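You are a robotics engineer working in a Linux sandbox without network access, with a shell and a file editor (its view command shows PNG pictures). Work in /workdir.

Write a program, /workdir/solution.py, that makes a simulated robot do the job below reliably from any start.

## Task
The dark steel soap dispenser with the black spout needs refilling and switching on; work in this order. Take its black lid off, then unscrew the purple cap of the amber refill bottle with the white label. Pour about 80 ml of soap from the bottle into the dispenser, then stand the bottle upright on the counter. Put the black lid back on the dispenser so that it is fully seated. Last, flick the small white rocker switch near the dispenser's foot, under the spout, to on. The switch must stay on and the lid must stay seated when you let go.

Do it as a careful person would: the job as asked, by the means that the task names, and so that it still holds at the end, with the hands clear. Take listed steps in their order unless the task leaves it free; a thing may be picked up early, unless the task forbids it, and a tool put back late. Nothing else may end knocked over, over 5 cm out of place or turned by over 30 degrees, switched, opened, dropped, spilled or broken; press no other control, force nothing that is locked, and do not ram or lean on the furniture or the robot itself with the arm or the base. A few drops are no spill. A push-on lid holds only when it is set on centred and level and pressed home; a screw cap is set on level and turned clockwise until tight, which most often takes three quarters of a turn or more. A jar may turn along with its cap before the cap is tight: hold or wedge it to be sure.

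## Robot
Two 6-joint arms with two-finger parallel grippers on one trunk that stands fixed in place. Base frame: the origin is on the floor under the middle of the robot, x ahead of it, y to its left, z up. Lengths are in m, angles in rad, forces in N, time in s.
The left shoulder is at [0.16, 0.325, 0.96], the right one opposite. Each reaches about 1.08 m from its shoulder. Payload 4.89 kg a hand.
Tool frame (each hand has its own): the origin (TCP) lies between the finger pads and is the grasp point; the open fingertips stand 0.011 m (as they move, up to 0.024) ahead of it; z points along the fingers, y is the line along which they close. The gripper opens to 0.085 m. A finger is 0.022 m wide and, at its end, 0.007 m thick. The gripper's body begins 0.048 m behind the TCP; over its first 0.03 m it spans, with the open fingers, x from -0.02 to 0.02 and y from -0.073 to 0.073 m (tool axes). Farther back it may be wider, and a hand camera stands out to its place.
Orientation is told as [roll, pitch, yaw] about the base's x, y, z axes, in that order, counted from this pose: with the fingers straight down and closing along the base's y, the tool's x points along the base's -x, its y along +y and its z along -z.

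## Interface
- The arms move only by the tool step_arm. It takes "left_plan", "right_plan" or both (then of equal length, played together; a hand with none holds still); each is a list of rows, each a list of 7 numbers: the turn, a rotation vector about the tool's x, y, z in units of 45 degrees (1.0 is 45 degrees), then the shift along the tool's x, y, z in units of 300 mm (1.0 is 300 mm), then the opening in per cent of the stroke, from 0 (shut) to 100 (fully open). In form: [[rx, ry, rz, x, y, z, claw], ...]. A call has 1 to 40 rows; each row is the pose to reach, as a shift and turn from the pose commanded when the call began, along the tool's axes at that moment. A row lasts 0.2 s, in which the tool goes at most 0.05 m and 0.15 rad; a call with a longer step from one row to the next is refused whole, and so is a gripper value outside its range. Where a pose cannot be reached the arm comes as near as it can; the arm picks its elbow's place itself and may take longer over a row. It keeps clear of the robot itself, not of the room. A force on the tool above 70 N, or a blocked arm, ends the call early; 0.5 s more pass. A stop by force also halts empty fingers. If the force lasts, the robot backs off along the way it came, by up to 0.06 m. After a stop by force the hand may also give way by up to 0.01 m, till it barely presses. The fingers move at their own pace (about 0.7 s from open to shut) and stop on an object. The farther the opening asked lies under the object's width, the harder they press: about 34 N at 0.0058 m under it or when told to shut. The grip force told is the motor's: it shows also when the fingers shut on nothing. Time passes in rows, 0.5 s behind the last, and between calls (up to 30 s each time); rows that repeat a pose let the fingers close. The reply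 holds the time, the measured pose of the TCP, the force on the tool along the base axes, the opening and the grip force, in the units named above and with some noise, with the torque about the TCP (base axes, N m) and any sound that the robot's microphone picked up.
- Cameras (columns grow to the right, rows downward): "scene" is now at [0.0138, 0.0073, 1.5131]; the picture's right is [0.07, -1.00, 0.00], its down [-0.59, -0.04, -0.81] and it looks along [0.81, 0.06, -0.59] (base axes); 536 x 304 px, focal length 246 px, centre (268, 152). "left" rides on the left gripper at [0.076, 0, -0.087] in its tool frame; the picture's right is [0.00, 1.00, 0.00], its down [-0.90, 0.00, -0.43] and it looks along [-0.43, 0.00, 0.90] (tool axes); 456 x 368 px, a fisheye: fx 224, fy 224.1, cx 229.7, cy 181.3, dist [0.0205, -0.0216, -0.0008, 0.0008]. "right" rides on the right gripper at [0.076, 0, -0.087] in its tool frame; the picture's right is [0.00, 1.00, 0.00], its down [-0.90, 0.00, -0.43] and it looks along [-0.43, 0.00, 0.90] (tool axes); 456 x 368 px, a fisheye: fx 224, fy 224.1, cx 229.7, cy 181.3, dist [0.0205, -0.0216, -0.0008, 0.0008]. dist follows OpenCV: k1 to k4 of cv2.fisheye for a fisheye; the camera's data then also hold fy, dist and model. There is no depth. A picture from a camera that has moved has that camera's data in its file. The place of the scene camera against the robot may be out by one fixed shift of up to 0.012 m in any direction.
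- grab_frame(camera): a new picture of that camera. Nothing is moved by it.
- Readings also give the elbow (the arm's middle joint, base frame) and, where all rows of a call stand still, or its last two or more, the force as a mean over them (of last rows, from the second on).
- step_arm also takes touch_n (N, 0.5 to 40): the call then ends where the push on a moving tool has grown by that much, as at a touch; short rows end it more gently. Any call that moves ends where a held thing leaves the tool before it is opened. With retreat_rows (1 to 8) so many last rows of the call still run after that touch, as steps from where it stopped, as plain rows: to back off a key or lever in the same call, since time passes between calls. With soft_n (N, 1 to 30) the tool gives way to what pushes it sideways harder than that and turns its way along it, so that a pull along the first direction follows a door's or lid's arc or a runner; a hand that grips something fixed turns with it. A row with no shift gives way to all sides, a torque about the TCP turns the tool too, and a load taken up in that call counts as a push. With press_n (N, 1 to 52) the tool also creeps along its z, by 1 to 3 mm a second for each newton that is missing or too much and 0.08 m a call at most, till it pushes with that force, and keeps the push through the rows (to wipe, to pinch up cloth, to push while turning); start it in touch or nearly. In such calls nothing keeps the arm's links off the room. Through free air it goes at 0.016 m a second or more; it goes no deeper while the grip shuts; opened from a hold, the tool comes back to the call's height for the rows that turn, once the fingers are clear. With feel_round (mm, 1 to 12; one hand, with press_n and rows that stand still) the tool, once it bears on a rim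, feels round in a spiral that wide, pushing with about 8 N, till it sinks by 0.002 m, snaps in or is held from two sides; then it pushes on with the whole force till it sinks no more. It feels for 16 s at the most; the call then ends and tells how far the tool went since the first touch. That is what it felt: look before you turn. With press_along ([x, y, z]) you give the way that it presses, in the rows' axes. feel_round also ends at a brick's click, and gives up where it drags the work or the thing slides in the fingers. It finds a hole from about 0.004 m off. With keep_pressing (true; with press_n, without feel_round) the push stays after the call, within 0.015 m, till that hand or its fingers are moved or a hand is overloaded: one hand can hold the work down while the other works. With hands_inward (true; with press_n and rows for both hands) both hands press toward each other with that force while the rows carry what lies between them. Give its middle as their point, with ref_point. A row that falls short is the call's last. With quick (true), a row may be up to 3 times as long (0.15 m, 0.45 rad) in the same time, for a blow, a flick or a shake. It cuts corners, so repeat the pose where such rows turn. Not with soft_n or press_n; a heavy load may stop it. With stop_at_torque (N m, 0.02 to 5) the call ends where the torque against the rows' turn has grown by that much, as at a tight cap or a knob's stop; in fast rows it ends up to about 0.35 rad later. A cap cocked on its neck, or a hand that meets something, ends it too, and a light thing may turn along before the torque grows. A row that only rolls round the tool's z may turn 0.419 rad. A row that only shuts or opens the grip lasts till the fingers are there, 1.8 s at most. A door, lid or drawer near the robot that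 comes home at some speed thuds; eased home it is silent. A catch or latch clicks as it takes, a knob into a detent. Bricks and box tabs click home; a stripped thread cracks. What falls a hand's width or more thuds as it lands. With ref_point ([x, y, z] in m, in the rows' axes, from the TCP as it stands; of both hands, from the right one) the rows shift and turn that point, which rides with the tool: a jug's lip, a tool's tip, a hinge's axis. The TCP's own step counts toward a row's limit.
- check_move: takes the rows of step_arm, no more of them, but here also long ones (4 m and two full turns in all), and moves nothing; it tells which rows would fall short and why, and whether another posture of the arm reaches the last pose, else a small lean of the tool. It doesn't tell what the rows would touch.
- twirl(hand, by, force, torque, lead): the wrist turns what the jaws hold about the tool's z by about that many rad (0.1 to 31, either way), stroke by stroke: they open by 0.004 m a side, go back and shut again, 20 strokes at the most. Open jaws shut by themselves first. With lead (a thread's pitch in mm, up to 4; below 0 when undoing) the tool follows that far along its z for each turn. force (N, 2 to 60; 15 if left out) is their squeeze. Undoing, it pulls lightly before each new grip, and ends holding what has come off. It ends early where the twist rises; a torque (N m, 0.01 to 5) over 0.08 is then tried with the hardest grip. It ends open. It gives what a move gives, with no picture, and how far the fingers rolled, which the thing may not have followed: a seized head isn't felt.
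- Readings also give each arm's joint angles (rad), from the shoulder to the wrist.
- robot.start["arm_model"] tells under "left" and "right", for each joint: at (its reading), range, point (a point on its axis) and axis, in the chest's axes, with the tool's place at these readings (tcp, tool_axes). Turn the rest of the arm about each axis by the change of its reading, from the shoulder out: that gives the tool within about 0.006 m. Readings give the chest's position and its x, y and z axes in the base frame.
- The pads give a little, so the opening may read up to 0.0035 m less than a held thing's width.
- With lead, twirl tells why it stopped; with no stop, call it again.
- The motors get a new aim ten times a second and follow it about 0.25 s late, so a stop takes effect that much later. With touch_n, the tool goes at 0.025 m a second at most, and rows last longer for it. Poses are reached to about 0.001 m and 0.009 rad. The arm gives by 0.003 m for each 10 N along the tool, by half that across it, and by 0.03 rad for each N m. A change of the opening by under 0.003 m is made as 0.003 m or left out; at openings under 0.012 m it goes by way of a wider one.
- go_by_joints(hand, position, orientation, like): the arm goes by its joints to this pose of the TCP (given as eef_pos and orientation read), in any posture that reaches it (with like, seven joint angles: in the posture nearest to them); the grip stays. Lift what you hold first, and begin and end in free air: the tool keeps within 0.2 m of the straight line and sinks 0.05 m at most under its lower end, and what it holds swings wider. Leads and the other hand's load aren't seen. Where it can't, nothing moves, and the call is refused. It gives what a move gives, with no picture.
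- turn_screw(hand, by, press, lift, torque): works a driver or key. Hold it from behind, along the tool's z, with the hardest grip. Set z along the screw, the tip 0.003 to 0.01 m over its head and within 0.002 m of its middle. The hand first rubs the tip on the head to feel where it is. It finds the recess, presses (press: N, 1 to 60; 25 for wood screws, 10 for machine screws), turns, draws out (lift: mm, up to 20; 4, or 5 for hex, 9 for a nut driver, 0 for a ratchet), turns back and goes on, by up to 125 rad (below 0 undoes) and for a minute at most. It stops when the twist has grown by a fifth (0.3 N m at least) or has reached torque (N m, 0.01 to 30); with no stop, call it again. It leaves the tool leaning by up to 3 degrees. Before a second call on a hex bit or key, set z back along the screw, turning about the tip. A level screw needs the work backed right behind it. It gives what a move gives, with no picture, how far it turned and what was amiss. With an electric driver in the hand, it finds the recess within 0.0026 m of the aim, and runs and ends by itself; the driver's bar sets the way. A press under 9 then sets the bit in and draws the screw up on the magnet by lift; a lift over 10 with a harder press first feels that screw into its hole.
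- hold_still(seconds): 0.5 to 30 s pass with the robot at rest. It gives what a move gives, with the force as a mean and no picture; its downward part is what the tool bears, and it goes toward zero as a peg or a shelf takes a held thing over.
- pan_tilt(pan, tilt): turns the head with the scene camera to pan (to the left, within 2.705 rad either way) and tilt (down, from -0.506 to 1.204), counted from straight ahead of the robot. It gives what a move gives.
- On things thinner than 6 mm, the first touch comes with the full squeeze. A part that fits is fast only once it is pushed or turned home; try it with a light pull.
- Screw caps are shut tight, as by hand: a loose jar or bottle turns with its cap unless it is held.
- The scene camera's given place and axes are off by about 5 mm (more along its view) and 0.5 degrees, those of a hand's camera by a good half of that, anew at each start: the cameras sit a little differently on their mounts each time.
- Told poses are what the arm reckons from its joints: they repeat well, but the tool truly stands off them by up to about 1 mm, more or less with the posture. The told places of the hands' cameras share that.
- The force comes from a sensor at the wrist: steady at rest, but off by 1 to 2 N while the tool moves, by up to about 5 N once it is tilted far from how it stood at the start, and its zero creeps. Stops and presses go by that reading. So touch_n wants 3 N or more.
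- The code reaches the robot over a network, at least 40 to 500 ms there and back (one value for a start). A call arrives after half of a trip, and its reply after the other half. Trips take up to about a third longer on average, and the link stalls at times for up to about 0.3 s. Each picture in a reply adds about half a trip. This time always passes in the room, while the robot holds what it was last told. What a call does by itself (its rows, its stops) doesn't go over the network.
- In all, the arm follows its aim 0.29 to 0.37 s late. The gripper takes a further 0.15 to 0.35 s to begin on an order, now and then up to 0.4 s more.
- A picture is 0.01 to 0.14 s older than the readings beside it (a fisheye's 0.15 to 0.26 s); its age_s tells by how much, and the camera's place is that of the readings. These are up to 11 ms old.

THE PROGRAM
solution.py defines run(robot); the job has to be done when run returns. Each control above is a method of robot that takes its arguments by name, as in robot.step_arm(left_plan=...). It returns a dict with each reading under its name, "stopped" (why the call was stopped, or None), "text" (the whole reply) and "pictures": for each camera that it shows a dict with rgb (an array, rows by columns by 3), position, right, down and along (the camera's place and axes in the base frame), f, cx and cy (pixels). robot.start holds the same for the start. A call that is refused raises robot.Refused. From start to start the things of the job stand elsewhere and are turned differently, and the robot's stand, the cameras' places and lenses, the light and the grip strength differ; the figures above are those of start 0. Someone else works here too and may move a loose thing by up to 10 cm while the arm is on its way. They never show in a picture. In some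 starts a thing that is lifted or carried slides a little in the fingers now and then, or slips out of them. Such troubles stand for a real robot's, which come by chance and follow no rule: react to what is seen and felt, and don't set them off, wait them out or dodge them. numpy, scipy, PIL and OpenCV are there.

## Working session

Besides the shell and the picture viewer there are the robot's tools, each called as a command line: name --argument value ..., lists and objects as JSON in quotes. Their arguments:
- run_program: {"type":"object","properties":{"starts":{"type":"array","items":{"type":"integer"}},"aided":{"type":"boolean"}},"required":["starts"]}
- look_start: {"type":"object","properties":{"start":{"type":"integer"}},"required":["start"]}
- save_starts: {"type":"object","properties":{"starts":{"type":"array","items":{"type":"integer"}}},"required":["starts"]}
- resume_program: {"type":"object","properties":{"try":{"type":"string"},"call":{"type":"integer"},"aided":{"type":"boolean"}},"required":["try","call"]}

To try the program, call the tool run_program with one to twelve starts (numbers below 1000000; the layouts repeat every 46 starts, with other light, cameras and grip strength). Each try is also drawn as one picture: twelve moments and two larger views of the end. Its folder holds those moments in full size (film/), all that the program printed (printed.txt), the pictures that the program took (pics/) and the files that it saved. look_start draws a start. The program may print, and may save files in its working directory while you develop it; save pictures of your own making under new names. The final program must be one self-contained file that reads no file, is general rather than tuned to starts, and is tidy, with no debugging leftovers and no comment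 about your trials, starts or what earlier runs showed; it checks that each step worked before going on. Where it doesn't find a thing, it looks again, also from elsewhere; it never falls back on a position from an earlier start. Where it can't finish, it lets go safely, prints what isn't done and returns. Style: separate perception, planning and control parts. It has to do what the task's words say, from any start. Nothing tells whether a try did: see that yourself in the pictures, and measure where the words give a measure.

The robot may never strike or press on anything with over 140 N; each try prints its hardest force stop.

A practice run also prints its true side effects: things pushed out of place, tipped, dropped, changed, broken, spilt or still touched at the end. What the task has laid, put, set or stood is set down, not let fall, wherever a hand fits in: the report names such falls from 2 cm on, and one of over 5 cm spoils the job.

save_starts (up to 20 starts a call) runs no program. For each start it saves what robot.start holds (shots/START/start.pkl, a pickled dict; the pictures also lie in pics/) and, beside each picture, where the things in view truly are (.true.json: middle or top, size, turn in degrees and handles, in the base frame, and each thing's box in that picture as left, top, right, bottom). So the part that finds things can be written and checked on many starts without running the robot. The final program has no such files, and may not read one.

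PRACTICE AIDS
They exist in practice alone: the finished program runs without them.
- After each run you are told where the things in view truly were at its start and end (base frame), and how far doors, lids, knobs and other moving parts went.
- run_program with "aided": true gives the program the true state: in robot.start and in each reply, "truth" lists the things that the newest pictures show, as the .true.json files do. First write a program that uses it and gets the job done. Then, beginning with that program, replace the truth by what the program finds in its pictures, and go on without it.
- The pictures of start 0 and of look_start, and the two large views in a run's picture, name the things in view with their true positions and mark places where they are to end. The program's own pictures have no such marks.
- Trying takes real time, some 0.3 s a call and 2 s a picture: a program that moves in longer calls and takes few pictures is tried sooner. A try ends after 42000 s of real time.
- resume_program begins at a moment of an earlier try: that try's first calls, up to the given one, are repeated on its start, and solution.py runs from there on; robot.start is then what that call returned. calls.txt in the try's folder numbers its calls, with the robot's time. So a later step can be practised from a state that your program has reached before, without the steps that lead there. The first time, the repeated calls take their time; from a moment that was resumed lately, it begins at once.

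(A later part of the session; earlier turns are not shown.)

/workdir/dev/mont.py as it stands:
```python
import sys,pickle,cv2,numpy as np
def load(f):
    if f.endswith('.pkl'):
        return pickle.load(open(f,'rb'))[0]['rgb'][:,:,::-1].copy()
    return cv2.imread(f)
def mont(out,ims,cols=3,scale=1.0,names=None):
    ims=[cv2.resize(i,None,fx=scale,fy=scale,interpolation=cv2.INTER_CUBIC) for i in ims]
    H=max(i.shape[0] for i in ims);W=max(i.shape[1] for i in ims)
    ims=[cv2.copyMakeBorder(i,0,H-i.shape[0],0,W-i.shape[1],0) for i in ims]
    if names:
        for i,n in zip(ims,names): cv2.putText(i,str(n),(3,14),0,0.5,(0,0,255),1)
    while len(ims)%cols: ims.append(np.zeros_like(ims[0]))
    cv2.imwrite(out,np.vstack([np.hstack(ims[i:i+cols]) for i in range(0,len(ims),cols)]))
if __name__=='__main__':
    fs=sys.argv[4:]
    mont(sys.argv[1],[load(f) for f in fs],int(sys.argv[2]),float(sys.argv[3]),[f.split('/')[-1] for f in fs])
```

```bash
cd /workdir/dev; cat parts/k_*.py; cat wrap.py resume.py lib.py ed.py
```

```text
# ======================================================================================
# Control: keeping track of the things
# ======================================================================================

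WORKSPACE, WORKSPACE_REACH = np.array([0.8, 0.0, 0.88]), (0.33, 0.65)
PARKED = {LEFT: viewing_pose((0.52, 0.34, 1.32), deg(-10), deg(48), 0.0), RIGHT: side_pose((0.58, -0.44, 1.18), deg(22), deg(18))}
LOOKOUTS = [  # high over the counter, one round after another
    {LEFT: viewing_pose((0.56, -0.05, 1.34), 0.0, deg(45), 0.0), RIGHT: side_pose((0.60, -0.22, 1.22), deg(15), deg(24))},
    {LEFT: viewing_pose((0.62, 0.15, 1.33), deg(-15), deg(32), 0.0), RIGHT: side_pose((0.66, -0.10, 1.24), deg(10), deg(32))},
    {LEFT: viewing_pose((0.62, 0.50, 1.33), deg(-30), deg(40), 0.0), RIGHT: side_pose((0.68, -0.55, 1.22), deg(35), deg(24))},
]
FOUND, CERTAIN = 0.36, 0.5  # outline scores
SEARCHES = {"dispenser": search_dispenser, "bottle": search_bottle, "lid": search_lid, "cap": search_cap}


class Scene:
    """Where the things are: those that stand free, and those in the hands."""

    def __init__(self, driver, arms):
        self.driver, self.arms = driver, arms
        self.shapes = {"dispenser": CLOSED_DISPENSER, "bottle": CAPPED_BOTTLE, "lid": LID, "cap": CAP}
        self.places, self.loads, self.counter = {}, {LEFT: None, RIGHT: None}, None
        self.seen_in = {}  # the latest views of each thing since it last moved
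        self.sensor_live = False

    def carried(self, hand):
        """The hand's load, unless that stands on the counter."""
        load = self.loads[hand]
        return load if load and load.name not in self.places else None

    @property
    def world(self):
        world = World(self.arms, self.counter, dict(self.places))
        for hand in OTHER:
            world = world.with_arm(hand, [self.driver.pose(hand)], self.driver.width(hand), self.carried(hand))
        return world.having(beam=self.places.get("dispenser")) if self.sensor_live else world

    def view(self, camera, target):
        """A new view without the hand's own load and the parts of other arms that are nearer than a target."""
        view = self.driver.view(camera)
        for hand, balls in self.world.bulk.items():
            if hand != camera:
                view.blank_balls(balls[np.linalg.norm(balls[:, :3] - view.eye, axis=1) < np.linalg.norm(target - view.eye)])
            elif self.carried(hand):
                view.blank_shape(view.usable, self.shapes[self.loads[hand].name], view.tool @ self.loads[hand].seat)
        return view

    def put(self, name, place):
        self.places[name], self.seen_in[name] = self.counter.under(place), []

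    def reshape(self, name, shape):
        self.shapes[name], self.seen_in[name] = shape, []

    def search(self, name, views, middle, reach):
        return SEARCHES[name](self.shapes[name], views, np.r_[middle[:2], self.counter.level], reach, self.counter)

    def survey(self, views):
        """Finds the bottle, the counter that it stands on, and the dispenser; tells whether both were there."""
        bottle = search_bottle(self.shapes["bottle"], views, WORKSPACE, WORKSPACE_REACH, height_reach=0.12)
        if bottle.score < FOUND:
            return False
        dispenser = search_dispenser(self.shapes["dispenser"], views, np.r_[WORKSPACE[:2], bottle.pose.at[2]], WORKSPACE_REACH)
        if dispenser.score < FOUND:
            return False
        found = {"bottle": bottle.pose, "dispenser": dispenser.pose}
        self.counter = Counter(views, np.mean([pose.at[2] for pose in found.values()]), [(self.shapes[name], pose) for name, pose in found.items()])
        for name, pose in found.items():
            self.put(name, pose)
        return True

    def fit_standing(self, name, views, guess, reaches=(9, 6, 4, 3, 2, 2), height=0.001, turning=True):
        spread = standing_spread(0.006, height, 0.1 if turning and name in ("dispenser", "lid") else FIXED)
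        return fit_outline(self.shapes[name], views, self.counter.under(guess), spread, reaches)

    def look_about(self, name, hand, view, match):
        """Weighs a doubtful match against the best ones round about, with the help of the other cameras."""
        before = self.places[name]
        others = [self.view(camera, before.at) for camera in ("scene", OTHER[hand])]
        guesses = [self.search(name, views, before.at, 0.13).pose for views in ([view] + others, [view])]
        rivals = [self.fit_standing(name, [view], guess) for guess in guesses]

        def support(candidate):
            seconds = [self.fit_standing(name, [other], candidate.pose, reaches=(4, 3, 2)) for other in others]
            return candidate.score + np.mean([second.score if second.shown > 0.4 else FOUND for second in seconds]) + 0.06 * (candidate is match)

        return max([match] + [rival for rival in rivals if rival.shown > 0.25], key=support)

    def track(self, name, hand, close=False):
        """Looks at a standing thing with a hand's camera: where it was, and round about if it is not there.
        From `close` by, where little of it shows, only a clear match near its known place counts."""
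        before, turning = self.places[name], hand == LEFT or not close
        view = self.view(hand, before.at + UP * 0.1)
        match = self.fit_standing(name, [view], before, turning=turning)
        if close and (match.score < (FOUND + CERTAIN) / 2 or before.gap_to(match.pose)[0] > 0.01):
            return before
        if match.score < CERTAIN and not close:
            match = self.look_about(name, hand, view, match)
        require(match.score >= FOUND, f"the {name} is not where it was")
        distance, angle = before.gap_to(self.counter.under(match.pose))
        self.seen_in[name] = (self.seen_in[name][-2:] if distance < 0.004 and angle < 0.1 else []) + [view]
        refined = self.fit_standing(name, self.seen_in[name], match.pose, (4, 3, 2, 2), 0.003, turning).pose
        if hand == RIGHT and match.score >= CERTAIN:
            self.counter.note_level(refined.at[2])
        self.places[name] = self.counter.under(refined)
        return self.places[name]

    def holds(self, hand, name):
        return abs(self.driver.width(hand) - GRIP_WIDTH[name]) < 0.007

    def check_load(self, hand):
        """Looks how the load sits between the pads, where it may have slid or tilted."""
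        load, tool = self.loads[hand], self.driver.pose(hand)
        require(self.holds(hand, load.name), f"the {load.name} is not in the hand")
        match = fit_held(load.name, self.shapes[load.name], self.driver.view(hand), tool @ load.seat)
        if match.score >= FOUND:
            self.loads[hand] = Load(load.name, tool.inverse() @ match.pose)
        return self.loads[hand]


# ======================================================================================
# Control: handling
# ======================================================================================

class Hands:
    """Travelling, grasping, carrying and setting down, each checked as it goes."""

    def __init__(self, driver, scene):
        self.driver, self.scene = driver, scene

    def try_travel(self, hand, goal, touching=()):
        """Goes to a pose if there is a free way to it, and tells whether there was."""
        load = self.scene.carried(hand)
        path = self.scene.world.route(hand, self.driver.pose(hand), goal, self.driver.width(hand), load, touching, 0.02 if load else 0.035)
        if path:
            self.driver.follow(hand, path[1:] or [goal])
        return bool(path)

    def travel(self, hand, goal, touching=()):
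        require(self.try_travel(hand, goal, touching), f"the {hand} hand has no free way")

    def park(self, hand):
        if max(self.driver.pose(hand).gap_to(PARKED[hand])) > 0.02:
            self.travel(hand, PARKED[hand])

    def visit(self, hand, poses):
        """Goes to one pose after another, leaving out those to which there is no way."""
        return (pose for pose in poses if self.try_travel(hand, pose))

    def find(self, name, near):
        """Looks for a thing round a place, first from where the hands wait and then from close by."""
        scene = self.scene
        views = [scene.view(camera, near) for camera in ("scene", RIGHT, LEFT)]
        match = scene.search(name, views, near, 0.3)
        target = (match.pose.at if match.score >= FOUND else np.r_[near[:2], scene.counter.level]) + UP * 0.05
        for _ in self.visit(LEFT, plan_looks(scene.world, LEFT, target, 0.33, deg(40))[:4]):
            views.append(scene.view(LEFT, target))
            match = scene.fit_standing(name, views[3:], scene.search(name, views[-3:], near, 0.3).pose)
            if match.score >= CERTAIN:
                break
        self.park(LEFT)
        if match.score >= FOUND:
            scene.put(name, match.pose)
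        return match.score >= FOUND

    def approach(self, hand, name, plan, standoff=None):
        """Brings the open fingers round a standing thing. It is looked at before each stretch of the way,
        and the grasp is planned anew if it has moved."""
        standoff, steadied = standoff or STANDOFF[hand], getattr(self.scene.loads[OTHER[hand]], "name", None) == name
        for _ in range(4):
            planned_for, grasp = self.scene.places[name], require(at_a_pinch(plan, self.scene.world), f"there is no room to reach the {name}")

            def aim():
                """The grasp as it goes with the thing; one from the side need not turn with it."""
                now = self.scene.places[name]
                return now @ planned_for.inverse() @ grasp if hand == LEFT else grasp.shifted(now.at - planned_for.at)

            lookout = grasp.backed(standoff + 0.06).raised(0.03 if hand == RIGHT else 0.0)
            far = self.driver.pose(hand).gap_to(grasp)[0] > 2 * standoff and self.scene.world.clearance(hand, [lookout], WIDE_OPEN) >= AMPLE
            for stage in (None, 1.0, 0.5, 0.0) if far else (1.0, 0.5, 0.0):
                goal = lookout if stage is None else aim().backed(stage * standoff)
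                if stage in (None, 1.0):
                    self.travel(hand, goal)
                else:
                    self.driver.move(hand, goal, 0.01, touch_n=8)
                distance, angle = planned_for.gap_to(self.scene.track(name, hand, close=stage == 0 or steadied))
                if distance > 0.012 or angle > 0.2:
                    self.driver.move(hand, goal if stage is None else goal.backed((1 - stage) * standoff))
                    break
            else:
                self.driver.move(hand, aim(), 0.004, touch_n=8)
                return
        raise Setback(f"the {name} does not stay where it is")

    def close(self, hand, name, place):
        self.driver.grip(hand, 0.0)
        seat = self.driver.pose(hand).inverse() @ place
        middle = seat.point((BODY_X if name == "dispenser" else 0.0, 0.0, 0.0))
        self.scene.loads[hand] = Load(name, seat.shifted([0.0, -middle[1], 0.0]))
        require(self.scene.holds(hand, name), f"the fingers did not close on the {name}")

    def grasp(self, hand, name, plan):
        if not self.scene.loads[hand]:
            self.approach(hand, name, plan)
            self.close(hand, name, self.scene.places[name])

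    def lift(self, hand):
        """Takes the load just off the counter, so that it is carried low."""
        if not self.scene.carried(hand):
            self.driver.move(hand, self.driver.pose(hand).raised(LIFT), 0.004)
            del self.scene.places[self.scene.loads[hand].name]
        return self.scene.check_load(hand)

    def set_down(self, hand, place):
        """Carries the load to a place and lowers it until the counter bears it; the grip stays."""
        name = self.lift(hand).name
        for _ in range(3):
            self.travel(hand, (place @ self.scene.loads[hand].seat.inverse()).raised(LIFT), [name])
            distance, angle = (self.driver.pose(hand) @ self.scene.check_load(hand).seat).gap_to(place.raised(LIFT))
            if distance < 0.004 and angle < 0.04:
                break
        require(self.driver.push(hand, -UP * (LIFT + 0.012), 0.0012, touch_n=3.5), f"the {name} did not meet the counter")
        require(self.scene.holds(hand, name), f"the {name} is not in the hand")
        rests = self.driver.pose(hand) @ self.scene.loads[hand].seat
        self.scene.put(name, Pose.standing(rests.at, 0.0 if name in ("bottle", "cap") else rests.yaw))

    def lay_aside(self, hand, wish, clear_of=()):
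        place = at_a_pinch(plan_rest, self.scene.world, hand, self.scene.loads[hand], self.driver.pose(hand), wish, clear_of)
        self.set_down(hand, require(place, f"there is no place for the {self.scene.loads[hand].name}"))
        self.release(hand)

    def release(self, hand):
        self.driver.grip(hand, WIDE_OPEN)
        self.scene.loads[hand] = None
        self.draw_back(hand)

    def draw_back(self, hand):
        """Backs the empty hand off, as far as there is room behind it."""
        tool, world = self.driver.pose(hand), self.scene.world

        def room(pose):
            return world.clearance(hand, [pose], self.driver.width(hand), touching=world.things)

        least = min(room(tool), MARGIN) - MARGIN
        self.driver.play(hand, [tool, *itertools.takewhile(lambda pose: room(pose) >= least, tool.line_to(tool.backed(STANDOFF[hand]), 0.015))])

    def free(self, hand):
        """Gets a hand empty and away from the things, whatever it was doing."""
        load, tool = self.scene.carried(hand), self.driver.pose(hand)
        if load and self.scene.holds(hand, load.name):
            self.lay_aside(hand, (tool @ load.seat).at)
        elif self.scene.loads[hand]:
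            self.release(hand)
        elif tool.at[2] < self.scene.counter.level + CAP_TOP + 0.03:
            self.draw_back(hand)

    def bear_down(self, hand, newtons):
        """Presses the load down with about so much force; the arm's give serves as the spring."""
        for _ in range(4):
            missing = newtons - self.driver.force(hand)[2]
            if abs(missing) < 0.15 * newtons + 1:
                break
            self.driver.push(hand, -UP * np.clip(missing * 0.0003, -0.012, 0.005))


# ---------------- dev wrapper ----------------
import pickle as _pk, traceback as _tb, time as _tm, os as _os
_LOG = open('log.txt', 'w')
_T = {}; _VIEWS = []; _ST = {'n': 0, 't': 0, 'fit': Match(None, 0, 0)}
def log(*a):
    _LOG.write(f"[{_ST['n']} {_ST['t']:.0f}] " + ' '.join(str(x) for x in a) + '\n'); _LOG.flush()
def _r(v, k=1000, d=1): return np.round(np.asarray(v, float) * k, d).tolist()
_NAMES = {'dispenser': 'sensor soap dispenser', 'bottle': 'soap refill bottle', 'lid': 'dispenser lid', 'cap': 'bottle cap'}
class _Proxy:
    def __init__(s, robot):
        s.r = robot; s.Refused = robot.Refused; s.start = robot.start; s.note(robot.start)
    def note(s, reply):
        for t in reply.get('truth') or []:
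            old = _T.get(t['name'])
            if old and t['name'] in _NAMES.values() and np.linalg.norm(np.subtract(t['centre'], old['centre'])) > 0.003 and t['name'] not in _ST.get('held', ()):
                log('   moved', t['name'], _r(np.subtract(t['centre'], old['centre']), d=0), t.get('yaw'), old.get('yaw'))
            _T[t['name']] = t
        _ST['fresh'] = [t['name'] for t in reply.get('truth') or []]
    def __getattr__(s, name):
        def f(**kw):
            _ST['n'] += 1
            reply = getattr(s.r, name)(**kw); s.note(reply); _ST['t'] = reply.get('time', _ST['t'])
            ex = [l for l in reply['text'].split('\n') if l.startswith(('heard',))]
            if (reply.get('stopped') and 'as much as was asked' not in reply['stopped']) or ex or name == 'twirl': log('   ', name, str(reply.get('stopped'))[:90], ex, reply['text'].split('\n')[0][:200] if name == 'twirl' else '')
            return reply
        return f
def _true(name):
    key = _NAMES.get(name) or next((k for k in _T if 'cap' in k), None)
    t = _T.get(key)
    if not t: return None
    c = np.array(t['centre'], float)
    if name == 'dispenser':
        yaw = np.radians(t['yaw'] - 90); c = c - 0.0375 * heading(yaw); c[2] -= 0.086
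        return Pose.standing(c, yaw)
    return Pose.standing(c - UP * {'bottle': 0.099, 'lid': 0.007, 'cap': 0.008}[name], np.radians(t.get('yaw', 0) - 90))
def _err(name, pose):
    t = _true(name)
    if t is None: return ''
    mid = {'bottle': 0.099}.get(name, 0)
    return f"err {_r(pose.point(UP * mid) - t.at - UP * mid)} yaw {_r(wrap(pose.yaw - t.yaw), 57.3) if name in ('dispenser', 'lid') else ''} lean {_r(pose.lean, 57.3)}"
_fit = fit_outline
def fit_outline(*a, **k):
    m = _fit(*a, **k)
    if len(a[1]) == 1 and (len(a) < 5 or len(a[4]) != 4) or 'fit' not in _ST: _ST['fit'] = m
    return m
_view = Driver.view
def _v(self, camera):
    v = _view(self, camera)
    _VIEWS.append(dict(n=_ST['n'], camera=camera, tool=v.tool and (v.tool.at, v.tool.axes), width=v.width, mount=np.median(self.mounts[camera], axis=0) if camera in OTHER else None, truth=dict(_T), step=_ST.get('step'), pic=_ST['pic']))
    return v
_vi = View.__init__
def _vinit(self, picture, *a, **k):
    _ST['pic'] = dict(picture); _vi(self, picture, *a, **k)
View.__init__ = _vinit
Driver.view = _v
def _hook(cls, name, after):
    f = getattr(cls, name)
    def g(self, *a, **k):
        t0 = _tm.process_time()
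        try: r = f(self, *a, **k)
        except Setback as e:
            name in ('track', 'recover') and log(name, [x for x in a if isinstance(x, str)], 'SETBACK', e, 'score', _r(_ST['fit'].score, 1, 2), f'v{len(_VIEWS) - 1}'); raise
        after(self, r, _tm.process_time() - t0, *a, **k); return r
    setattr(cls, name, g)
def _tag(*t):
    if _VIEWS: _VIEWS[-1].setdefault('tags', []).append(t)
def _tracked(s, r, dt, name, hand, *a, **k):
    log('track', name, hand, f"v{len(_VIEWS) - 1} s {_ST['fit'].score:.2f} sh {_ST['fit'].shown:.2f}", _err(name, r), f'{dt:.1f}s' if dt > 1 else ''); _tag('track', name, r.at, r.axes)
_look = Scene.look_about
def _la(s, name, hand, view, match):
    r = _look(s, name, hand, view, match); log('about', name, hand, f'v{len(_VIEWS) - 3} {match.score:.2f} -> {r.score:.2f}', _r(r.pose.at - s.places[name].at, d=0)); return r
Scene.look_about = _la
_hook(Scene, 'track', _tracked)
_held = fit_held
def fit_held(name, shape, view, expected):
    m = _held(name, shape, view, expected); _ST['fit'] = m; d = expected.gap_to(m.pose)
    if d[0] > .003 or d[1] > .04: log('SLID', name, _r(view.tool.axes.T @ (m.pose.at - expected.at)), _r(d[1], 57.3), f's {m.score:.2f}')
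    return m
def _checked(s, r, dt, hand, *a, **k):
    p = s.driver.pose(hand) @ r.seat; _ST['held'] = (_NAMES.get(r.name), {'bottle': 'bottle cap', 'dispenser': 'dispenser lid'}.get(r.name))
    log('load', r.name, f"v{len(_VIEWS) - 1} s {_ST['fit'].score:.2f} sh {_ST['fit'].shown:.2f} w {s.driver.width(hand)}", _err(r.name, p), 'seat', _r(r.seat.at)); _tag('load', r.name, p.at, p.axes)
_hook(Scene, 'check_load', _checked)
_hook(Scene, 'survey', lambda s, r, dt, *a, **k: log('survey', [(n, _err(n, p)) for n, p in s.places.items()], f'{dt:.1f}s'))
_hook(Hands, 'set_down', lambda s, r, dt, hand, place, *a, **k: log('set down', hand, _r(place.at, 1, 3), _r(place.yaw, 57.3, 0), 'F', _r(s.driver.force(hand), 1), f'{dt:.1f}s'))
_hook(Hands, 'close', lambda s, r, dt, hand, name, *a, **k: log('close', hand, name, s.driver.width(hand), 'z', _r(s.driver.pose(hand).axes[:, 2], 1, 2), 'x', _r(s.driver.pose(hand).axes[:, 0], 1, 2), 'F', _r(s.driver.force(hand), 1)))
_hook(Hands, 'bear_down', lambda s, r, dt, hand, n, *a, **k: log('bear', n, _r(s.driver.force(hand), 1), _r(s.driver.pose(hand).at[2])))
_hook(Hands, 'release', lambda s, r, dt, *a, **k: _ST.update(held=()))
_hook(Hands, 'travel', lambda s, r, dt, hand, *a, **k: dt > 2 and log('travel', hand, f'{dt:.1f}s'))
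_hook(Job, 'gauge_soap', lambda s, r, dt, *a, **k: log('gauge', _r(r[0]), _r(r[1], 1), f'v{len(_VIEWS) - 1}'))
_hook(Job, 'tip_bottle', lambda s, r, dt, tilt, **k: log('tipped', _r(tilt, 57.3)))
def _state(job):
    s = job.scene; P = lambda p: (p.at, p.axes)
    return dict(start={k: v for k, v in job.driver.robot.start.items() if k in ('arm_model', 'chest position')}, mounts={h: list(m) for h, m in job.driver.mounts.items()}, opening=dict(job.driver.opening),
                places={n: P(p) for n, p in s.places.items()}, loads={h: l and (l.name, P(l.seat)) for h, l in s.loads.items()},
                counter=s.counter and dict(s.counter.__dict__), shapes={n: next(k for k, v in globals().items() if v is sh and k.isupper()) for n, sh in s.shapes.items()},
                live=s.sensor_live, job={k: (('P', *P(v)) if isinstance(v, Pose) else v) for k, v in job.__dict__.items() if isinstance(v, (float, int, np.ndarray, type(None), Pose))}, tools={h: P(job.driver.pose(h)) for h in OTHER})
_hook(Hands, 'find', lambda s, r, dt, name, *a, **k: log('find', name, r, f"s {_ST['fit'].score:.2f}", _err(name, s.scene.places[name]) if r else ''))
_hook(Job, 'recover', lambda s, r, dt, *a, **k: (log('recovered'), _ST.update(held=())))
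_hook(Job, 'poke_switch', lambda s, r, dt, p, n, h, **k: log('poke', _r(p.angle, 57.3, 0), n, h, r))
_hook(Job, 'carry_dispenser', lambda s, r, dt, p, **k: log('carried disp to', _r(p.at - s.home.at, d=0), _r(wrap(p.yaw - s.home.yaw), 57.3, 0)))
_steps = Job.steps
def _dsteps(job):
    def wrapped(step):
        def g():
            _ST['step'] = step.__name__; log('==', step.__name__); _ST.setdefault('states', []).append((_ST['n'], step.__name__, _state(job)))
            try: return step()
            except Exception as e:
                log('SETBACK', e, '' if isinstance(e, Setback) else _tb.format_exc()[-400:], [l.name for l in _tb.extract_tb(e.__traceback__) if l.name not in 'g f require'][-4:]); _ST['states'].append((_ST['n'], 'setback', _state(job))); raise
        g.__name__ = step.__name__; g.__doc__ = step.__doc__
        return g
    return [wrapped(s) for s in _steps(job)][_ST.get('skip', 0):]
Job.steps = _dsteps
SETBACKS_ALLOWED = 3
_run = run
def run(robot):
    try: _run(_Proxy(robot))
    except Exception: print(_tb.format_exc()[-100:]); log('\n'.join(l for l in _tb.format_exc().split('\n') if '^' not in l and 'File' not in l and 'f(self' not in l))
    finally: _pk.dump(dict(views=_VIEWS, states=_ST.get('states')), open('data.pkl', 'wb'))

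def _restore(job, robot, folder, step):
    st = next(s for n, name, s in _pk.load(open(f'/workdir/runs/{folder}/data.pkl', 'rb'))['states'] if name == step)
    d = job.driver = Driver.__new__(Driver); d.robot, d.reading, d.sounds, d.opening, d.mounts = robot, robot.start, set(), dict(st['opening']), {h: list(np.reshape(m, (-1, 3))) for h, m in st['mounts'].items()}
    if 'left_eef_pos' not in d.reading: d.wait(0.5)
    s = job.scene = Scene(d, {h: Arm(st['start'], h) for h in OTHER}); job.hands = Hands(d, s)
    s.counter = Counter.__new__(Counter); s.counter.__dict__.update(st['counter']); C = s.counter; C.distances = C.distances if C.distances.shape[0] > 20 else np.ascontiguousarray(C.distances.transpose(1, 2, 0), np.float32)
    for n, p in st['places'].items(): s.put(n, Pose(*p))
    s.loads = {h: l and Load(l[0], Pose(*l[1])) for h, l in st['loads'].items()}; s.shapes = {n: globals()[k] for n, k in st['shapes'].items()}
    d.opening = {h: 0.0 if s.loads[h] else WIDE_OPEN for h in OTHER}
    s.sensor_live = st['live']; job.__dict__.update({k: Pose(*v[1:]) if isinstance(v, tuple) else v for k, v in st['job'].items()}); robot.start = {**robot.start, **st['start']}
    _ST['skip'] = [f.__name__ for f in _steps(job)].index(step)
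def resume_at(folder, step): Job.__init__ = lambda job, robot: _restore(job, robot, folder, step)
import sys,glob,pickle,os,time
sys.path.insert(0,'/workdir/dev')
from mont import mont
for _f in sorted(glob.glob('/workdir/dev/parts/*.py')): exec(compile(open(_f).read(),_f,'exec'))
np.set_printoptions(precision=4, suppress=True, linewidth=200)
def data():
    out={}
    for f in sorted(glob.glob('/workdir/runs/01[12]_start*/data.pkl')):
        out[int(f.split('start')[1].split('/')[0])]={k:v for k,v in pickle.load(open(f,'rb')).items() if isinstance(v,dict)}
    return out
def mkview(e,mount=np.zeros(3)):
    if e['pic'].get('model')!='fisheye': return View(e['pic'])
    return View(e['pic'],Pose(*e['pose']),e['width'],mount)
def tdisp(T):
    d=T['sensor soap dispenser']; sp=np.radians(d['yaw']-90)
    c=np.array(d['centre'])-0.0375*heading(sp)
    if 'dispenser lid' in T and np.linalg.norm(c[:2]-T['dispenser lid']['centre'][:2])<.002: c=(c+T['dispenser lid']['centre'])/2
    c[2]=0.875; return Pose.standing(c,sp)
def tbot(T):
    c=np.array(T['soap refill bottle']['centre']); c[2]-=0.099; return Pose.standing(c)
def overlay(v,P,box=None,k=4,pad=12,col=(0,0,255),gain=1.0):
    uv=v.project(P) if P.shape[-1]==3 else P
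    if box is None:
        lo=np.maximum(uv.min(0)-pad,0).astype(int); hi=np.minimum(uv.max(0)+pad,v.rgb.shape[1::-1]).astype(int)
    else: lo,hi=np.array(box[:2]),np.array(box[2:])
    im=(255*(v.rgb[lo[1]:hi[1],lo[0]:hi[0],::-1]/255.)**(1/gain)).astype(np.uint8)
    im=cv2.resize(im,None,fx=k,fy=k,interpolation=cv2.INTER_CUBIC)
    for u in uv: cv2.circle(im,tuple(np.round((u-lo+0.5)*k-0.5).astype(int).tolist()),1,col,-1)
    return im
def rundir(tag): return sorted(glob.glob(f'/workdir/runs/*{tag}'))[-1]
def rec(tag): return pickle.load(open(rundir(tag)+'/data.pkl','rb'))
def rview(e): return View(e['pic'],Pose(*e['tool']),e['width'],e['mount']) if e['tool'] else View(e['pic'])
def world_of(st):
    arms={h:Arm(st['start'],h) for h in OTHER}; C=Counter.__new__(Counter); C.__dict__.update(st['counter']); C.distances=C.distances if C.distances.shape[0]>20 else np.ascontiguousarray(C.distances.transpose(1,2,0),np.float32)
    W=World(arms,C,{n:Pose(*p) for n,p in st['places'].items()}); tools={h:Pose(*p) for h,p in st['tools'].items()}
    loads={h:l and Load(l[0],Pose(*l[1])) for h,l in st['loads'].items()}
    for h in OTHER: W=W.with_arm(h,[tools[h]],GRIP_WIDTH[loads[h].name] if loads[h] else st['opening'][h],loads[h] if loads[h] and loads[h].name not in W.things else None)
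    return W,tools,loads
def why(W,hand,pose,width,load=None,touching=()):
    j=W.arms[hand].joints(pose)
    if j is None: return 'unreachable'
    b=W.balls(hand,pose,width,load); P,r=b[:,:3],b[:,3]; top,cl=W.counter.distance(P)-r
    g={'top':top,'clutter':cl,**{n:(distance_to(n,p,P)-r)[:-4 if n in touching else None] for n,p in W.things.items()}}
    o=W.bulk.get(OTHER[hand],())
    if len(o): g['other']=(cdist(P,o[:,:3])-r[:,None]-o[:,3]).min(axis=1)-.005
    return {'slack':round(float(W.arms[hand].slack(j)),3),**{k:(round(float(v.min()),3),int(v.argmin())) for k,v in g.items()}}
def mapimg(C): return cv2.resize(cv2.applyColorMap(np.clip((C.top+.02)*750,0,255).astype(np.uint8),cv2.COLORMAP_JET)[20:150,30:310][::-1,::-1],None,fx=2,fy=2,interpolation=cv2.INTER_NEAREST)
def show(R,idx,size=(456,368),cols=4,out='/workdir/v/m.png',gain=1.4,draw=True):
    ims=[]
    for i in idx:
        e=R['views'][i]; v=rview(e); im=(255*(v.rgb[...,::-1]/255.)**(1/gain)).astype(np.uint8); im=cv2.resize(im,None,fx=2,fy=2,interpolation=cv2.INTER_CUBIC)
        for kind,name,at,axes in e.get('tags',[]) if draw else []:
            P,_,_={'lid':LID,'cap':CAP,'bottle':OPEN_BOTTLE,'dispenser':OPEN_DISPENSER}[name].edges(Pose(at,axes),v.eye,.006)
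            for u in v.project(P): cv2.circle(im,tuple(np.round(u*2+.5).astype(int).tolist()),2,(0,0,255),-1)
        im=cv2.resize(im,size,interpolation=cv2.INTER_AREA); cv2.putText(im,str(i),(4,16),0,.6,(0,255,0),2); ims.append(im)
    while len(ims)%cols: ims.append(ims[0]*0)
    cv2.imwrite(out,np.vstack([np.hstack(ims[k:k+cols]) for k in range(0,len(ims),cols)]))
_NM = {'dispenser': 'sensor soap dispenser', 'bottle': 'soap refill bottle', 'lid': 'dispenser lid', 'cap': 'bottle cap'}
def true(e,name):
    t=e['truth'].get(_NM[name]); c=np.array(t['centre'],float)
    if name=='dispenser':
        yaw=np.radians(t['yaw']-90); c=c-0.0375*heading(yaw); c[2]-=0.086; return Pose.standing(c,yaw)
    return Pose.standing(c-UP*{'bottle':0.099,'lid':0.007,'cap':0.008}[name],np.radians(t.get('yaw',0)-90))
def unwrap(v,p,top=.09,r=.033,step=.0002,n=220):
    a=azimuth_of(v.eye-p.at); z=np.arange(top,-.005,-step); ang=a+deg(np.linspace(-80,80,n))
    Wl=np.stack(np.broadcast_arrays(r*np.cos(ang),r*np.sin(ang),z[:,None]),-1)
    im=sample(v.rgb,v.project(p.point(Wl)),cv2.INTER_CUBIC)[...,::-1]; im=(255*(im/255.)**(1/1.4)).astype(np.uint8).copy()
    for h in range(0,int(top*1000),10): y=int((top-h/1000)/step); cv2.line(im,(0,y),(6,y),(0,255,0)); cv2.putText(im,str(h),(8,y+4),0,.35,(0,255,0))
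    return im
def sub(f,a,b,n=1):
    import glob
    f=glob.glob('/workdir/dev/parts/'+f+'_*.py')[0] if len(f)==1 else f
    s=open(f).read(); assert s.count(a)>=1,(f,a)
    if n==1: assert s.count(a)==1,(f,a,s.count(a))
    open(f,'w').write(s.replace(a,b))
def cut(f,a,b,new):
    import glob
    f=glob.glob('/workdir/dev/parts/'+f+'_*.py')[0] if len(f)==1 else f
    s=open(f).read(); i=s.index(a); j=s.index(b,i+1) if b else len(s); open(f,'w').write(s[:i]+new+s[j:])
```

```bash
cd /workdir/dev; cat parts/l_*.py
```

```text
# ======================================================================================
# The job
# ======================================================================================

WANTED_ML, SHORT_ML = 80.0, 7.0
CLEAR_LEVEL = 4.0  # lead of the best soap level over any other
SETBACKS_ALLOWED = 8
TROUBLES = (Setback, ArithmeticError, LookupError, ValueError, cv2.error)


class Job:
    """The steps. Each can be begun again after `recover`, whatever part of it was done before."""

    def __init__(self, robot):
        self.driver = Driver(robot)
        self.scene = Scene(self.driver, {hand: Arm(robot.start, hand) for hand in OTHER})
        self.hands = Hands(self.driver, self.scene)
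        self.home = self.left_at = None  # where the dispenser belongs, and where the robot last left it
        self.bottle_home = self.first_level = None
        self.tilt_reached, self.pours_failed = 0.0, 0
        self.lid_loose = self.switched = False

    def steps(self):
        return [self.find_things, self.take_lid_off, self.unscrew_cap, self.pour_soap, self.seat_lid,
                self.switch_on, self.put_dispenser_back]

    # ---- finding and making room

    def find_things(self):
        """find the dispenser and the bottle"""
        driver, scene, views = self.driver, self.scene, []
        driver.call("pan_tilt", pan=0.0, tilt=0.62)
        if driver.pose(RIGHT).axes[2, 2] < -0.9:
            driver.move(RIGHT, Pose(np.array([0.45, -0.45, 1.25]), FINGERS_DOWN), 0.04)
            driver.go_by_joints(RIGHT, PARKED[RIGHT], scene.arms[RIGHT].joints(PARKED[RIGHT]))
        for lookouts in LOOKOUTS:
            for hand in OTHER:
                for pose in (lookouts[hand], PARKED[hand]):
                    driver.move(hand, pose, 0.04)
                    if pose is lookouts[hand] or lookouts is LOOKOUTS[0]:
                        views.append(scene.view(hand, WORKSPACE))
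            if scene.survey(views + [scene.view("scene", WORKSPACE)]):
                self.home = self.left_at = scene.places["dispenser"]
                self.bottle_home = scene.places["bottle"].at
                return
        raise Setback("they are not in sight")

    def recover(self):
        """Empties and parks the hands, and finds everything anew."""
        scene, hands, driver = self.scene, self.hands, self.driver
        if not scene.counter:
            return
        last = {name: place.at for name, place in scene.places.items()}
        for hand in OTHER:
            if scene.carried(hand):
                last[scene.loads[hand].name] = driver.pose(hand).at
        self.clear_hands()
        last.update({name: place.at for name, place in scene.places.items()})
        for name in ("dispenser", "bottle"):
            require(hands.find(name, last.get(name, WORKSPACE)), f"the {name} does not stand anywhere in sight")
        self.left_at = self.left_at or scene.places["dispenser"]
        if self.lid_loose:
            scene.places.pop("lid", None)
            scene.reshape("dispenser", OPEN_DISPENSER if hands.find("lid", last.get("lid", last["dispenser"])) else CLOSED_DISPENSER)
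        if scene.shapes["bottle"] is OPEN_BOTTLE:
            scene.places.pop("cap", None)
            bottle = scene.places["bottle"]
            if not hands.find("cap", last.get("cap", bottle.at)) and is_capped(scene.view(RIGHT, bottle.at), bottle):
                scene.reshape("bottle", CAPPED_BOTTLE)

    def clear_hands(self):
        order = sorted(OTHER, key=lambda hand: bool(self.scene.loads[hand]) + (hand == RIGHT) / 2)
        for hand in order:
            self.hands.free(hand)
            self.hands.try_travel(hand, PARKED[hand])
        for hand in order:
            self.hands.park(hand)
            self.driver.grip(hand, WIDE_OPEN)

    def dispenser_home(self):
        """Where the dispenser belongs; if someone else moves it, that place moves along."""
        here = self.scene.places.get("dispenser")
        if not (here and self.left_at):
            return self.home
        return Pose.standing(self.home.at + here.at - self.left_at.at, self.home.yaw + here.yaw - self.left_at.yaw)

    def reserved(self):
        """Balls over the place that the dispenser goes back to."""
        return placed(CARRIED["dispenser"], self.dispenser_home())

    def carry_dispenser(self, place):
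        self.home, self.left_at = self.dispenser_home(), None
        self.hands.set_down(LEFT, place)
        self.left_at = self.scene.places["dispenser"]

    def move_bottle(self, plan):
        self.hands.grasp(RIGHT, "bottle", plan_bottle_grasp)
        place = at_a_pinch(plan, self.scene.world, self.scene.loads[RIGHT])
        self.hands.set_down(RIGHT, require(place, "there is no place for the bottle"))

    def stand_bottle_clear(self, wish, *volumes):
        clear_of = np.vstack([self.reserved(), *volumes])
        self.move_bottle(lambda world, load: plan_bottle_place(world, load, world.spots_for("bottle", wish, clear_of)))
        self.hands.release(RIGHT)

    def bring_within_reach(self, *needs):
        """Moves the dispenser if, and only as far as, the planners in `needs` cannot find a way otherwise."""
        world = self.scene.world.without_arms()
        if not all(need(world.having(bottle=None)) for need in needs):
            self.clear_hands()
            place = require(at_a_pinch(plan_dispenser_place, world, needs), "the dispenser is out of reach")
            self.hands.grasp(LEFT, "dispenser", lambda world: plan_body_grip(world, place))
            self.carry_dispenser(place)
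            self.hands.release(LEFT)
            self.hands.park(LEFT)

    # ---- opening

    def take_lid_off(self):
        """take the lid off"""
        scene, hands, driver = self.scene, self.hands, self.driver
        if "lid" in scene.places:
            return
        self.bring_within_reach(plan_steadying, plan_pour, plan_twist_place)
        if not plan_steadying(scene.world):
            hold = require(at_a_pinch(plan_steadying, scene.world.having(bottle=None)), "there is no room to hold the dispenser")
            swept = scene.world.with_arm(RIGHT, way_in(hold, STANDOFF[RIGHT]), WIDE_OPEN).bulk[RIGHT]
            self.stand_bottle_clear(scene.places["bottle"].at, swept)
        hands.grasp(RIGHT, "dispenser", plan_steadying)
        hands.approach(LEFT, "dispenser", plan_lid_pull)
        hands.close(LEFT, "lid", scene.places["dispenser"] @ LID_SEAT)
        self.lid_loose = True
        driver.push(LEFT, UP * 0.035, 0.0015)
        scene.check_load(LEFT)
        require(abs(driver.force(LEFT)[2]) < 4, "the lid does not come off")
        scene.reshape("dispenser", OPEN_DISPENSER)
        self.lay_lid_aside()
        hands.release(RIGHT)
        hands.park(LEFT)

    def lay_lid_aside(self):
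        """Lays the lid toward the left arm, clear of the places that the dispenser and the bottle will need."""
        scene = self.scene
        twist_place = plan_twist_place(scene.world.without_arms().having(bottle=None))
        keep = [self.reserved()] + ([[(*twist_place.at, 0.06)]] if twist_place else [])
        self.hands.lay_aside(LEFT, scene.places["dispenser"].at + 0.16 * heading(deg(125)), np.vstack(keep))
        scene.track("lid", LEFT)

    def unscrew_cap(self):
        """unscrew the cap"""
        scene, hands, driver = self.scene, self.hands, self.driver
        if self.first_level is None:
            self.first_level = self.gauge_full_bottle()
        if scene.shapes["bottle"] is OPEN_BOTTLE:
            return
        self.bring_within_reach(plan_twist_place)
        hands.grasp(RIGHT, "bottle", plan_bottle_grasp)
        if not plan_twist(scene.world):
            self.move_bottle(plan_twist_place)
        hands.approach(LEFT, "bottle", plan_twist, CAP_STANDOFF)
        off = any("still held" in driver.call("twirl", hand=LEFT, by=-7, force=30, torque=2, lead=-3)["text"] for _ in range(3))
        require(off, "the cap does not come off its thread")
        scene.reshape("bottle", OPEN_BOTTLE)
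        hands.close(LEFT, "cap", Pose(driver.pose(LEFT).at - UP * (CAP_GRIP_HEIGHT - CAP_BOTTOM)))
        driver.move(LEFT, driver.pose(LEFT).raised(0.022), 0.004, touch_n=8)
        scene.check_load(LEFT)
        hands.lay_aside(LEFT, scene.places["bottle"].at + 0.12 * heading(deg(90)), self.reserved())

    # ---- pouring

    def gauge_soap(self, highest):
        """The level in the standing bottle and how clearly it shows, from one side after another."""
        scene, sightings, level, lead = self.scene, [], 0.0, 0.0
        for hand in (RIGHT, LEFT):
            self.hands.park(OTHER[hand])
            for _ in self.hands.visit(hand, plan_looks(scene.world, hand, scene.places["bottle"].at + UP * 0.05, 0.26, deg(58))):
                place = scene.track("bottle", hand)
                if shows_inside(scene.seen_in["bottle"][-1], place):
                    sightings.append((scene.seen_in["bottle"][-1], place))
                    level, lead = measure_level(sightings, highest)
                if len(sightings) >= (2 if lead >= CLEAR_LEVEL else 3):
                    self.hands.park(LEFT)
                    return level, lead
        self.hands.park(LEFT)
        return level, lead

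    def gauge_full_bottle(self):
        """Turns the label out of the way if need be."""
        scene, hands = self.scene, self.hands
        for _ in range(3):
            level, lead = self.gauge_soap(0.11)
            if lead >= CLEAR_LEVEL / 2:
                return level
            hands.grasp(RIGHT, "bottle", lambda world: plan_bottle_grasp(world, SWINGS_DOWN))
            self.move_bottle(plan_bottle_turn)
            hands.release(RIGHT)
        raise Setback("the soap's level does not show")

    def pour_soap(self):
        """pour the soap and stand the bottle on the counter"""
        keep = (self.first_level - BOTTLE_FLOOR) * ML_PER_METRE - WANTED_ML
        tilt = tilt_leaving(keep)
        for _ in range(4):
            if self.tilt_reached:
                level, lead = self.gauge_soap(self.first_level + 0.002)
                left = (level - BOTTLE_FLOOR) * ML_PER_METRE
                if lead < CLEAR_LEVEL / 2 or left < max(keep, 0) + SHORT_ML or self.tilt_reached >= STEEPEST:
                    self.hands.park(RIGHT)
                    return
                tilt = min(self.tilt_reached + tilt_leaving(keep) - tilt_leaving(left), STEEPEST)
            self.tip_bottle(tilt)
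            self.stand_bottle()
        raise Setback("too little soap comes out")

    def tip_bottle(self, tilt):
        """Rolls the bottle over the dispenser to the angle at which all but the wanted amount stays in."""
        scene, hands, driver = self.scene, self.hands, self.driver
        self.bring_within_reach(plan_pour)
        hands.grasp(RIGHT, "bottle", plan_bottle_grasp)
        dispenser = scene.places["dispenser"]
        plan = at_a_pinch(plan_watched_pour, scene.world, scene.loads[RIGHT], driver.pose(RIGHT), self.pours_failed)
        pour, looks = require(plan, "there is no room to pour")
        self.pours_failed += 1
        require(next(hands.visit(LEFT, looks), None), "there is no view of the dispenser")
        self.confirm_dispenser(dispenser)
        hands.travel(RIGHT, pour.pose(scene.places["dispenser"], hands.lift(RIGHT).seat, 0.0))
        tilts = [0.0, deg(60), deg(85), tilt]
        try:
            for start, end in zip(tilts, tilts[1:]):
                self.roll_bottle(pour, start, end, scene.check_load(RIGHT).seat, self.confirm_dispenser(dispenser))
            self.tilt_reached, self.pours_failed = tilt, self.pours_failed - 1
            driver.wait(12)
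        finally:
            self.right_bottle(pour)

    def confirm_dispenser(self, planned_for):
        place = self.scene.track("dispenser", LEFT)
        require(planned_for.gap_to(place)[0] < 0.02, "the dispenser has been moved")
        return place

    def roll_bottle(self, pour, start, end, seat, dispenser):
        tilts = np.linspace(start, end, int(abs(end - start) / deg(4)) + 2)
        self.driver.follow(RIGHT, [pour.pose(dispenser, seat, tilt) for tilt in tilts])

    def right_bottle(self, pour):
        """Rolls the bottle back the way it came, pausing for the last drops."""
        if self.scene.holds(RIGHT, "bottle"):
            seat = self.scene.loads[RIGHT].seat
            tilt = (self.driver.pose(RIGHT) @ seat).lean
            dispenser = Pose(self.driver.pose(RIGHT).at - pour.pose(Pose(np.zeros(3)), seat, tilt).at)
            self.roll_bottle(pour, tilt, min(tilt, deg(75)), seat, dispenser)
            self.driver.wait(1.5)
            self.roll_bottle(pour, min(tilt, deg(75)), 0.0, seat, dispenser)

    def stand_bottle(self):
        """Stands the bottle about where it was, but clear of the hand's way to the switch."""
        scene = self.scene
        switching = plan_switching(scene.world.having(bottle=None))
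        keep = [np.array([(*scene.places[name].at, 0.13) for name in ("dispenser", "lid") if name in scene.places])]
        if switching:
            keep.append(scene.world.with_arm(RIGHT, switching[2].sweep(switching[1]), 0.0).bulk[RIGHT])
        self.stand_bottle_clear(self.bottle_home, *keep)

    # ---- closing and switching on

    def seat_lid(self):
        """put the lid back on"""
        scene, hands, driver = self.scene, self.hands, self.driver
        if not self.lid_loose:
            return
        self.take_lid_off()
        self.bring_within_reach(plan_lid_pull)
        if not at_a_pinch(plan_lid_pick, scene.world):
            scene.put("lid", scene.places["lid"].turned(UP * np.pi))  # the oval fits either way round
        if not at_a_pinch(plan_lid_pick, scene.world):
            hands.grasp(LEFT, "lid", plan_lid_fetch)
            self.lay_lid_aside()
        hands.grasp(LEFT, "lid", plan_lid_pick)
        hands.lift(LEFT)
        scene.put("dispenser", scene.places["dispenser"])
        for aside, height in ((0.05, 0.04), (0.035, 0.028), (0.0, 0.024)):
            over = scene.places["dispenser"] @ LID_SEAT @ scene.check_load(LEFT).seat.inverse()
            if hands.try_travel(LEFT, over.shifted(UP * height - aside * unit(over.axes[:, 0] * [1, 1, 0]))) or not aside:
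                scene.track("dispenser", LEFT)
        require(any(self.press_lid(offset) for offset in [np.zeros(3), *ring([0.003], 0.0, count=6)]), "the lid does not snap on")
        self.lid_loose = False
        scene.reshape("dispenser", CLOSED_DISPENSER)
        hands.release(LEFT)

    def press_lid(self, offset):
        """Sets the lid on the rim and presses harder and harder; tells whether it snapped in or holds against a pull."""
        scene, hands, driver = self.scene, self.hands, self.driver
        goal = scene.places["dispenser"] @ LID_SEAT.shifted(offset) @ scene.check_load(LEFT).seat.inverse()
        require(driver.pose(LEFT).gap_to(goal)[0] < 0.04, "the dispenser has been moved")
        driver.move(LEFT, goal.raised(0.012), 0.008)
        driver.move(LEFT, goal.raised(0.007), 0.008)
        require(driver.push(LEFT, -UP * 0.018, 0.0012, touch_n=4), "the lid did not meet the rim")
        driver.sounds.clear()
        for newtons in (18, 30, 48):
            hands.bear_down(LEFT, newtons)
            if "snap" in driver.sounds:
                hands.bear_down(LEFT, 3)
                return True
        hands.bear_down(LEFT, 3)
        if driver.push(LEFT, UP * 0.008, 0.001, touch_n=5) and driver.force(LEFT)[2] < -1.5:
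            hands.bear_down(LEFT, 30)
            hands.bear_down(LEFT, 3)
            return True
        return False

    def switch_on(self):
        """flick the switch on"""
        scene, hands, driver = self.scene, self.hands, self.driver
        if self.switched:
            return
        hands.grasp(LEFT, "dispenser", lambda world: (plan_switching(world) or [None])[0])
        _, place, poke = require(at_a_pinch(plan_switching, scene.world, [driver.pose(LEFT)]), "the switch is out of reach")
        if max(place.gap_to(scene.places["dispenser"])) > 0.001:
            self.carry_dispenser(place)
        driver.grip(RIGHT, 0.0)
        hands.bear_down(LEFT, 12)
        for back in (0.07, 0.03):
            hands.travel(RIGHT, poke.ready(scene.places["dispenser"]).backed(back))
            scene.track("dispenser", RIGHT, close=True)
        driver.move(RIGHT, poke.ready(scene.places["dispenser"]).backed(0.03))
        for hold, push, higher in ((12, 10, 0.0), (28, 20, 0.0), (28, 20, 0.003), (45, 36, 0.001)):
            hands.bear_down(LEFT, hold)
            if self.poke_switch(poke, push, higher):
                break
        driver.move(RIGHT, poke.ready(scene.places["dispenser"]).backed(0.09))
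        hands.bear_down(LEFT, 3)
        require(self.switched, "the switch did not click")
        scene.sensor_live = True
        hands.park(RIGHT)

    def poke_switch(self, poke, newtons, higher):
        driver, dispenser = self.driver, self.scene.places["dispenser"].raised(higher)
        driver.sounds.clear()
        driver.push(RIGHT, poke.ready(dispenser).at - driver.pose(RIGHT).at, 0.005, touch_n=6)
        driver.push(RIGHT, poke.pose(dispenser, 0.009 + 0.0003 * newtons).at - driver.pose(RIGHT).at, 0.001, touch_n=newtons)
        self.switched = "click" in driver.sounds
        driver.move(RIGHT, poke.pose(dispenser, -0.018), 0.008)
        return self.switched

    def put_dispenser_back(self):
        """leave the dispenser where it stood, with the hands clear"""
        scene, hands = self.scene, self.hands
        home = self.dispenser_home()
        distance, angle = scene.places["dispenser"].gap_to(home)
        if distance > 0.015 or angle > deg(8):
            if scene.loads[LEFT] and moving_room(scene.world.having(beam=None), self.driver.pose(LEFT), home, setting_room) < MARGIN:
                hands.release(LEFT)
            if not scene.loads[LEFT]:
                home = require(at_a_pinch(plan_way_home, scene.world.having(beam=None), home), "its place is out of reach")
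                hands.grasp(LEFT, "dispenser", lambda world: plan_body_grip(world.having(beam=None), home))
            self.carry_dispenser(home)
        if scene.loads[LEFT]:
            hands.release(LEFT)
        scene.track("dispenser", LEFT)
        hands.park(LEFT)

    def give_up(self):
        """Sets down what is still held, straight down if need be, and takes the hands away."""
        for hand in OTHER if self.scene.counter else ():
            with contextlib.suppress(*TROUBLES):
                self.hands.free(hand)
            with contextlib.suppress(*TROUBLES):
                if self.scene.loads[hand]:
                    any(self.driver.push(hand, -UP * 0.06, touch_n=4) for _ in range(6))
                    self.hands.release(hand)
                self.hands.park(hand)


def run(robot):
    job = Job(robot)
    pending, setbacks, upset = job.steps(), 0, False
    while pending:
        try:
            if upset:
                job.recover()
            upset = False
            pending[0]()
            pending.pop(0)
        except TROUBLES as trouble:
            setbacks, upset = setbacks + 1, True
            if setbacks > SETBACKS_ALLOWED:
                job.give_up()
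                print(f"Stopped: {trouble}. Not done: {'; '.join(step.__doc__ for step in pending)}.")
                return
```

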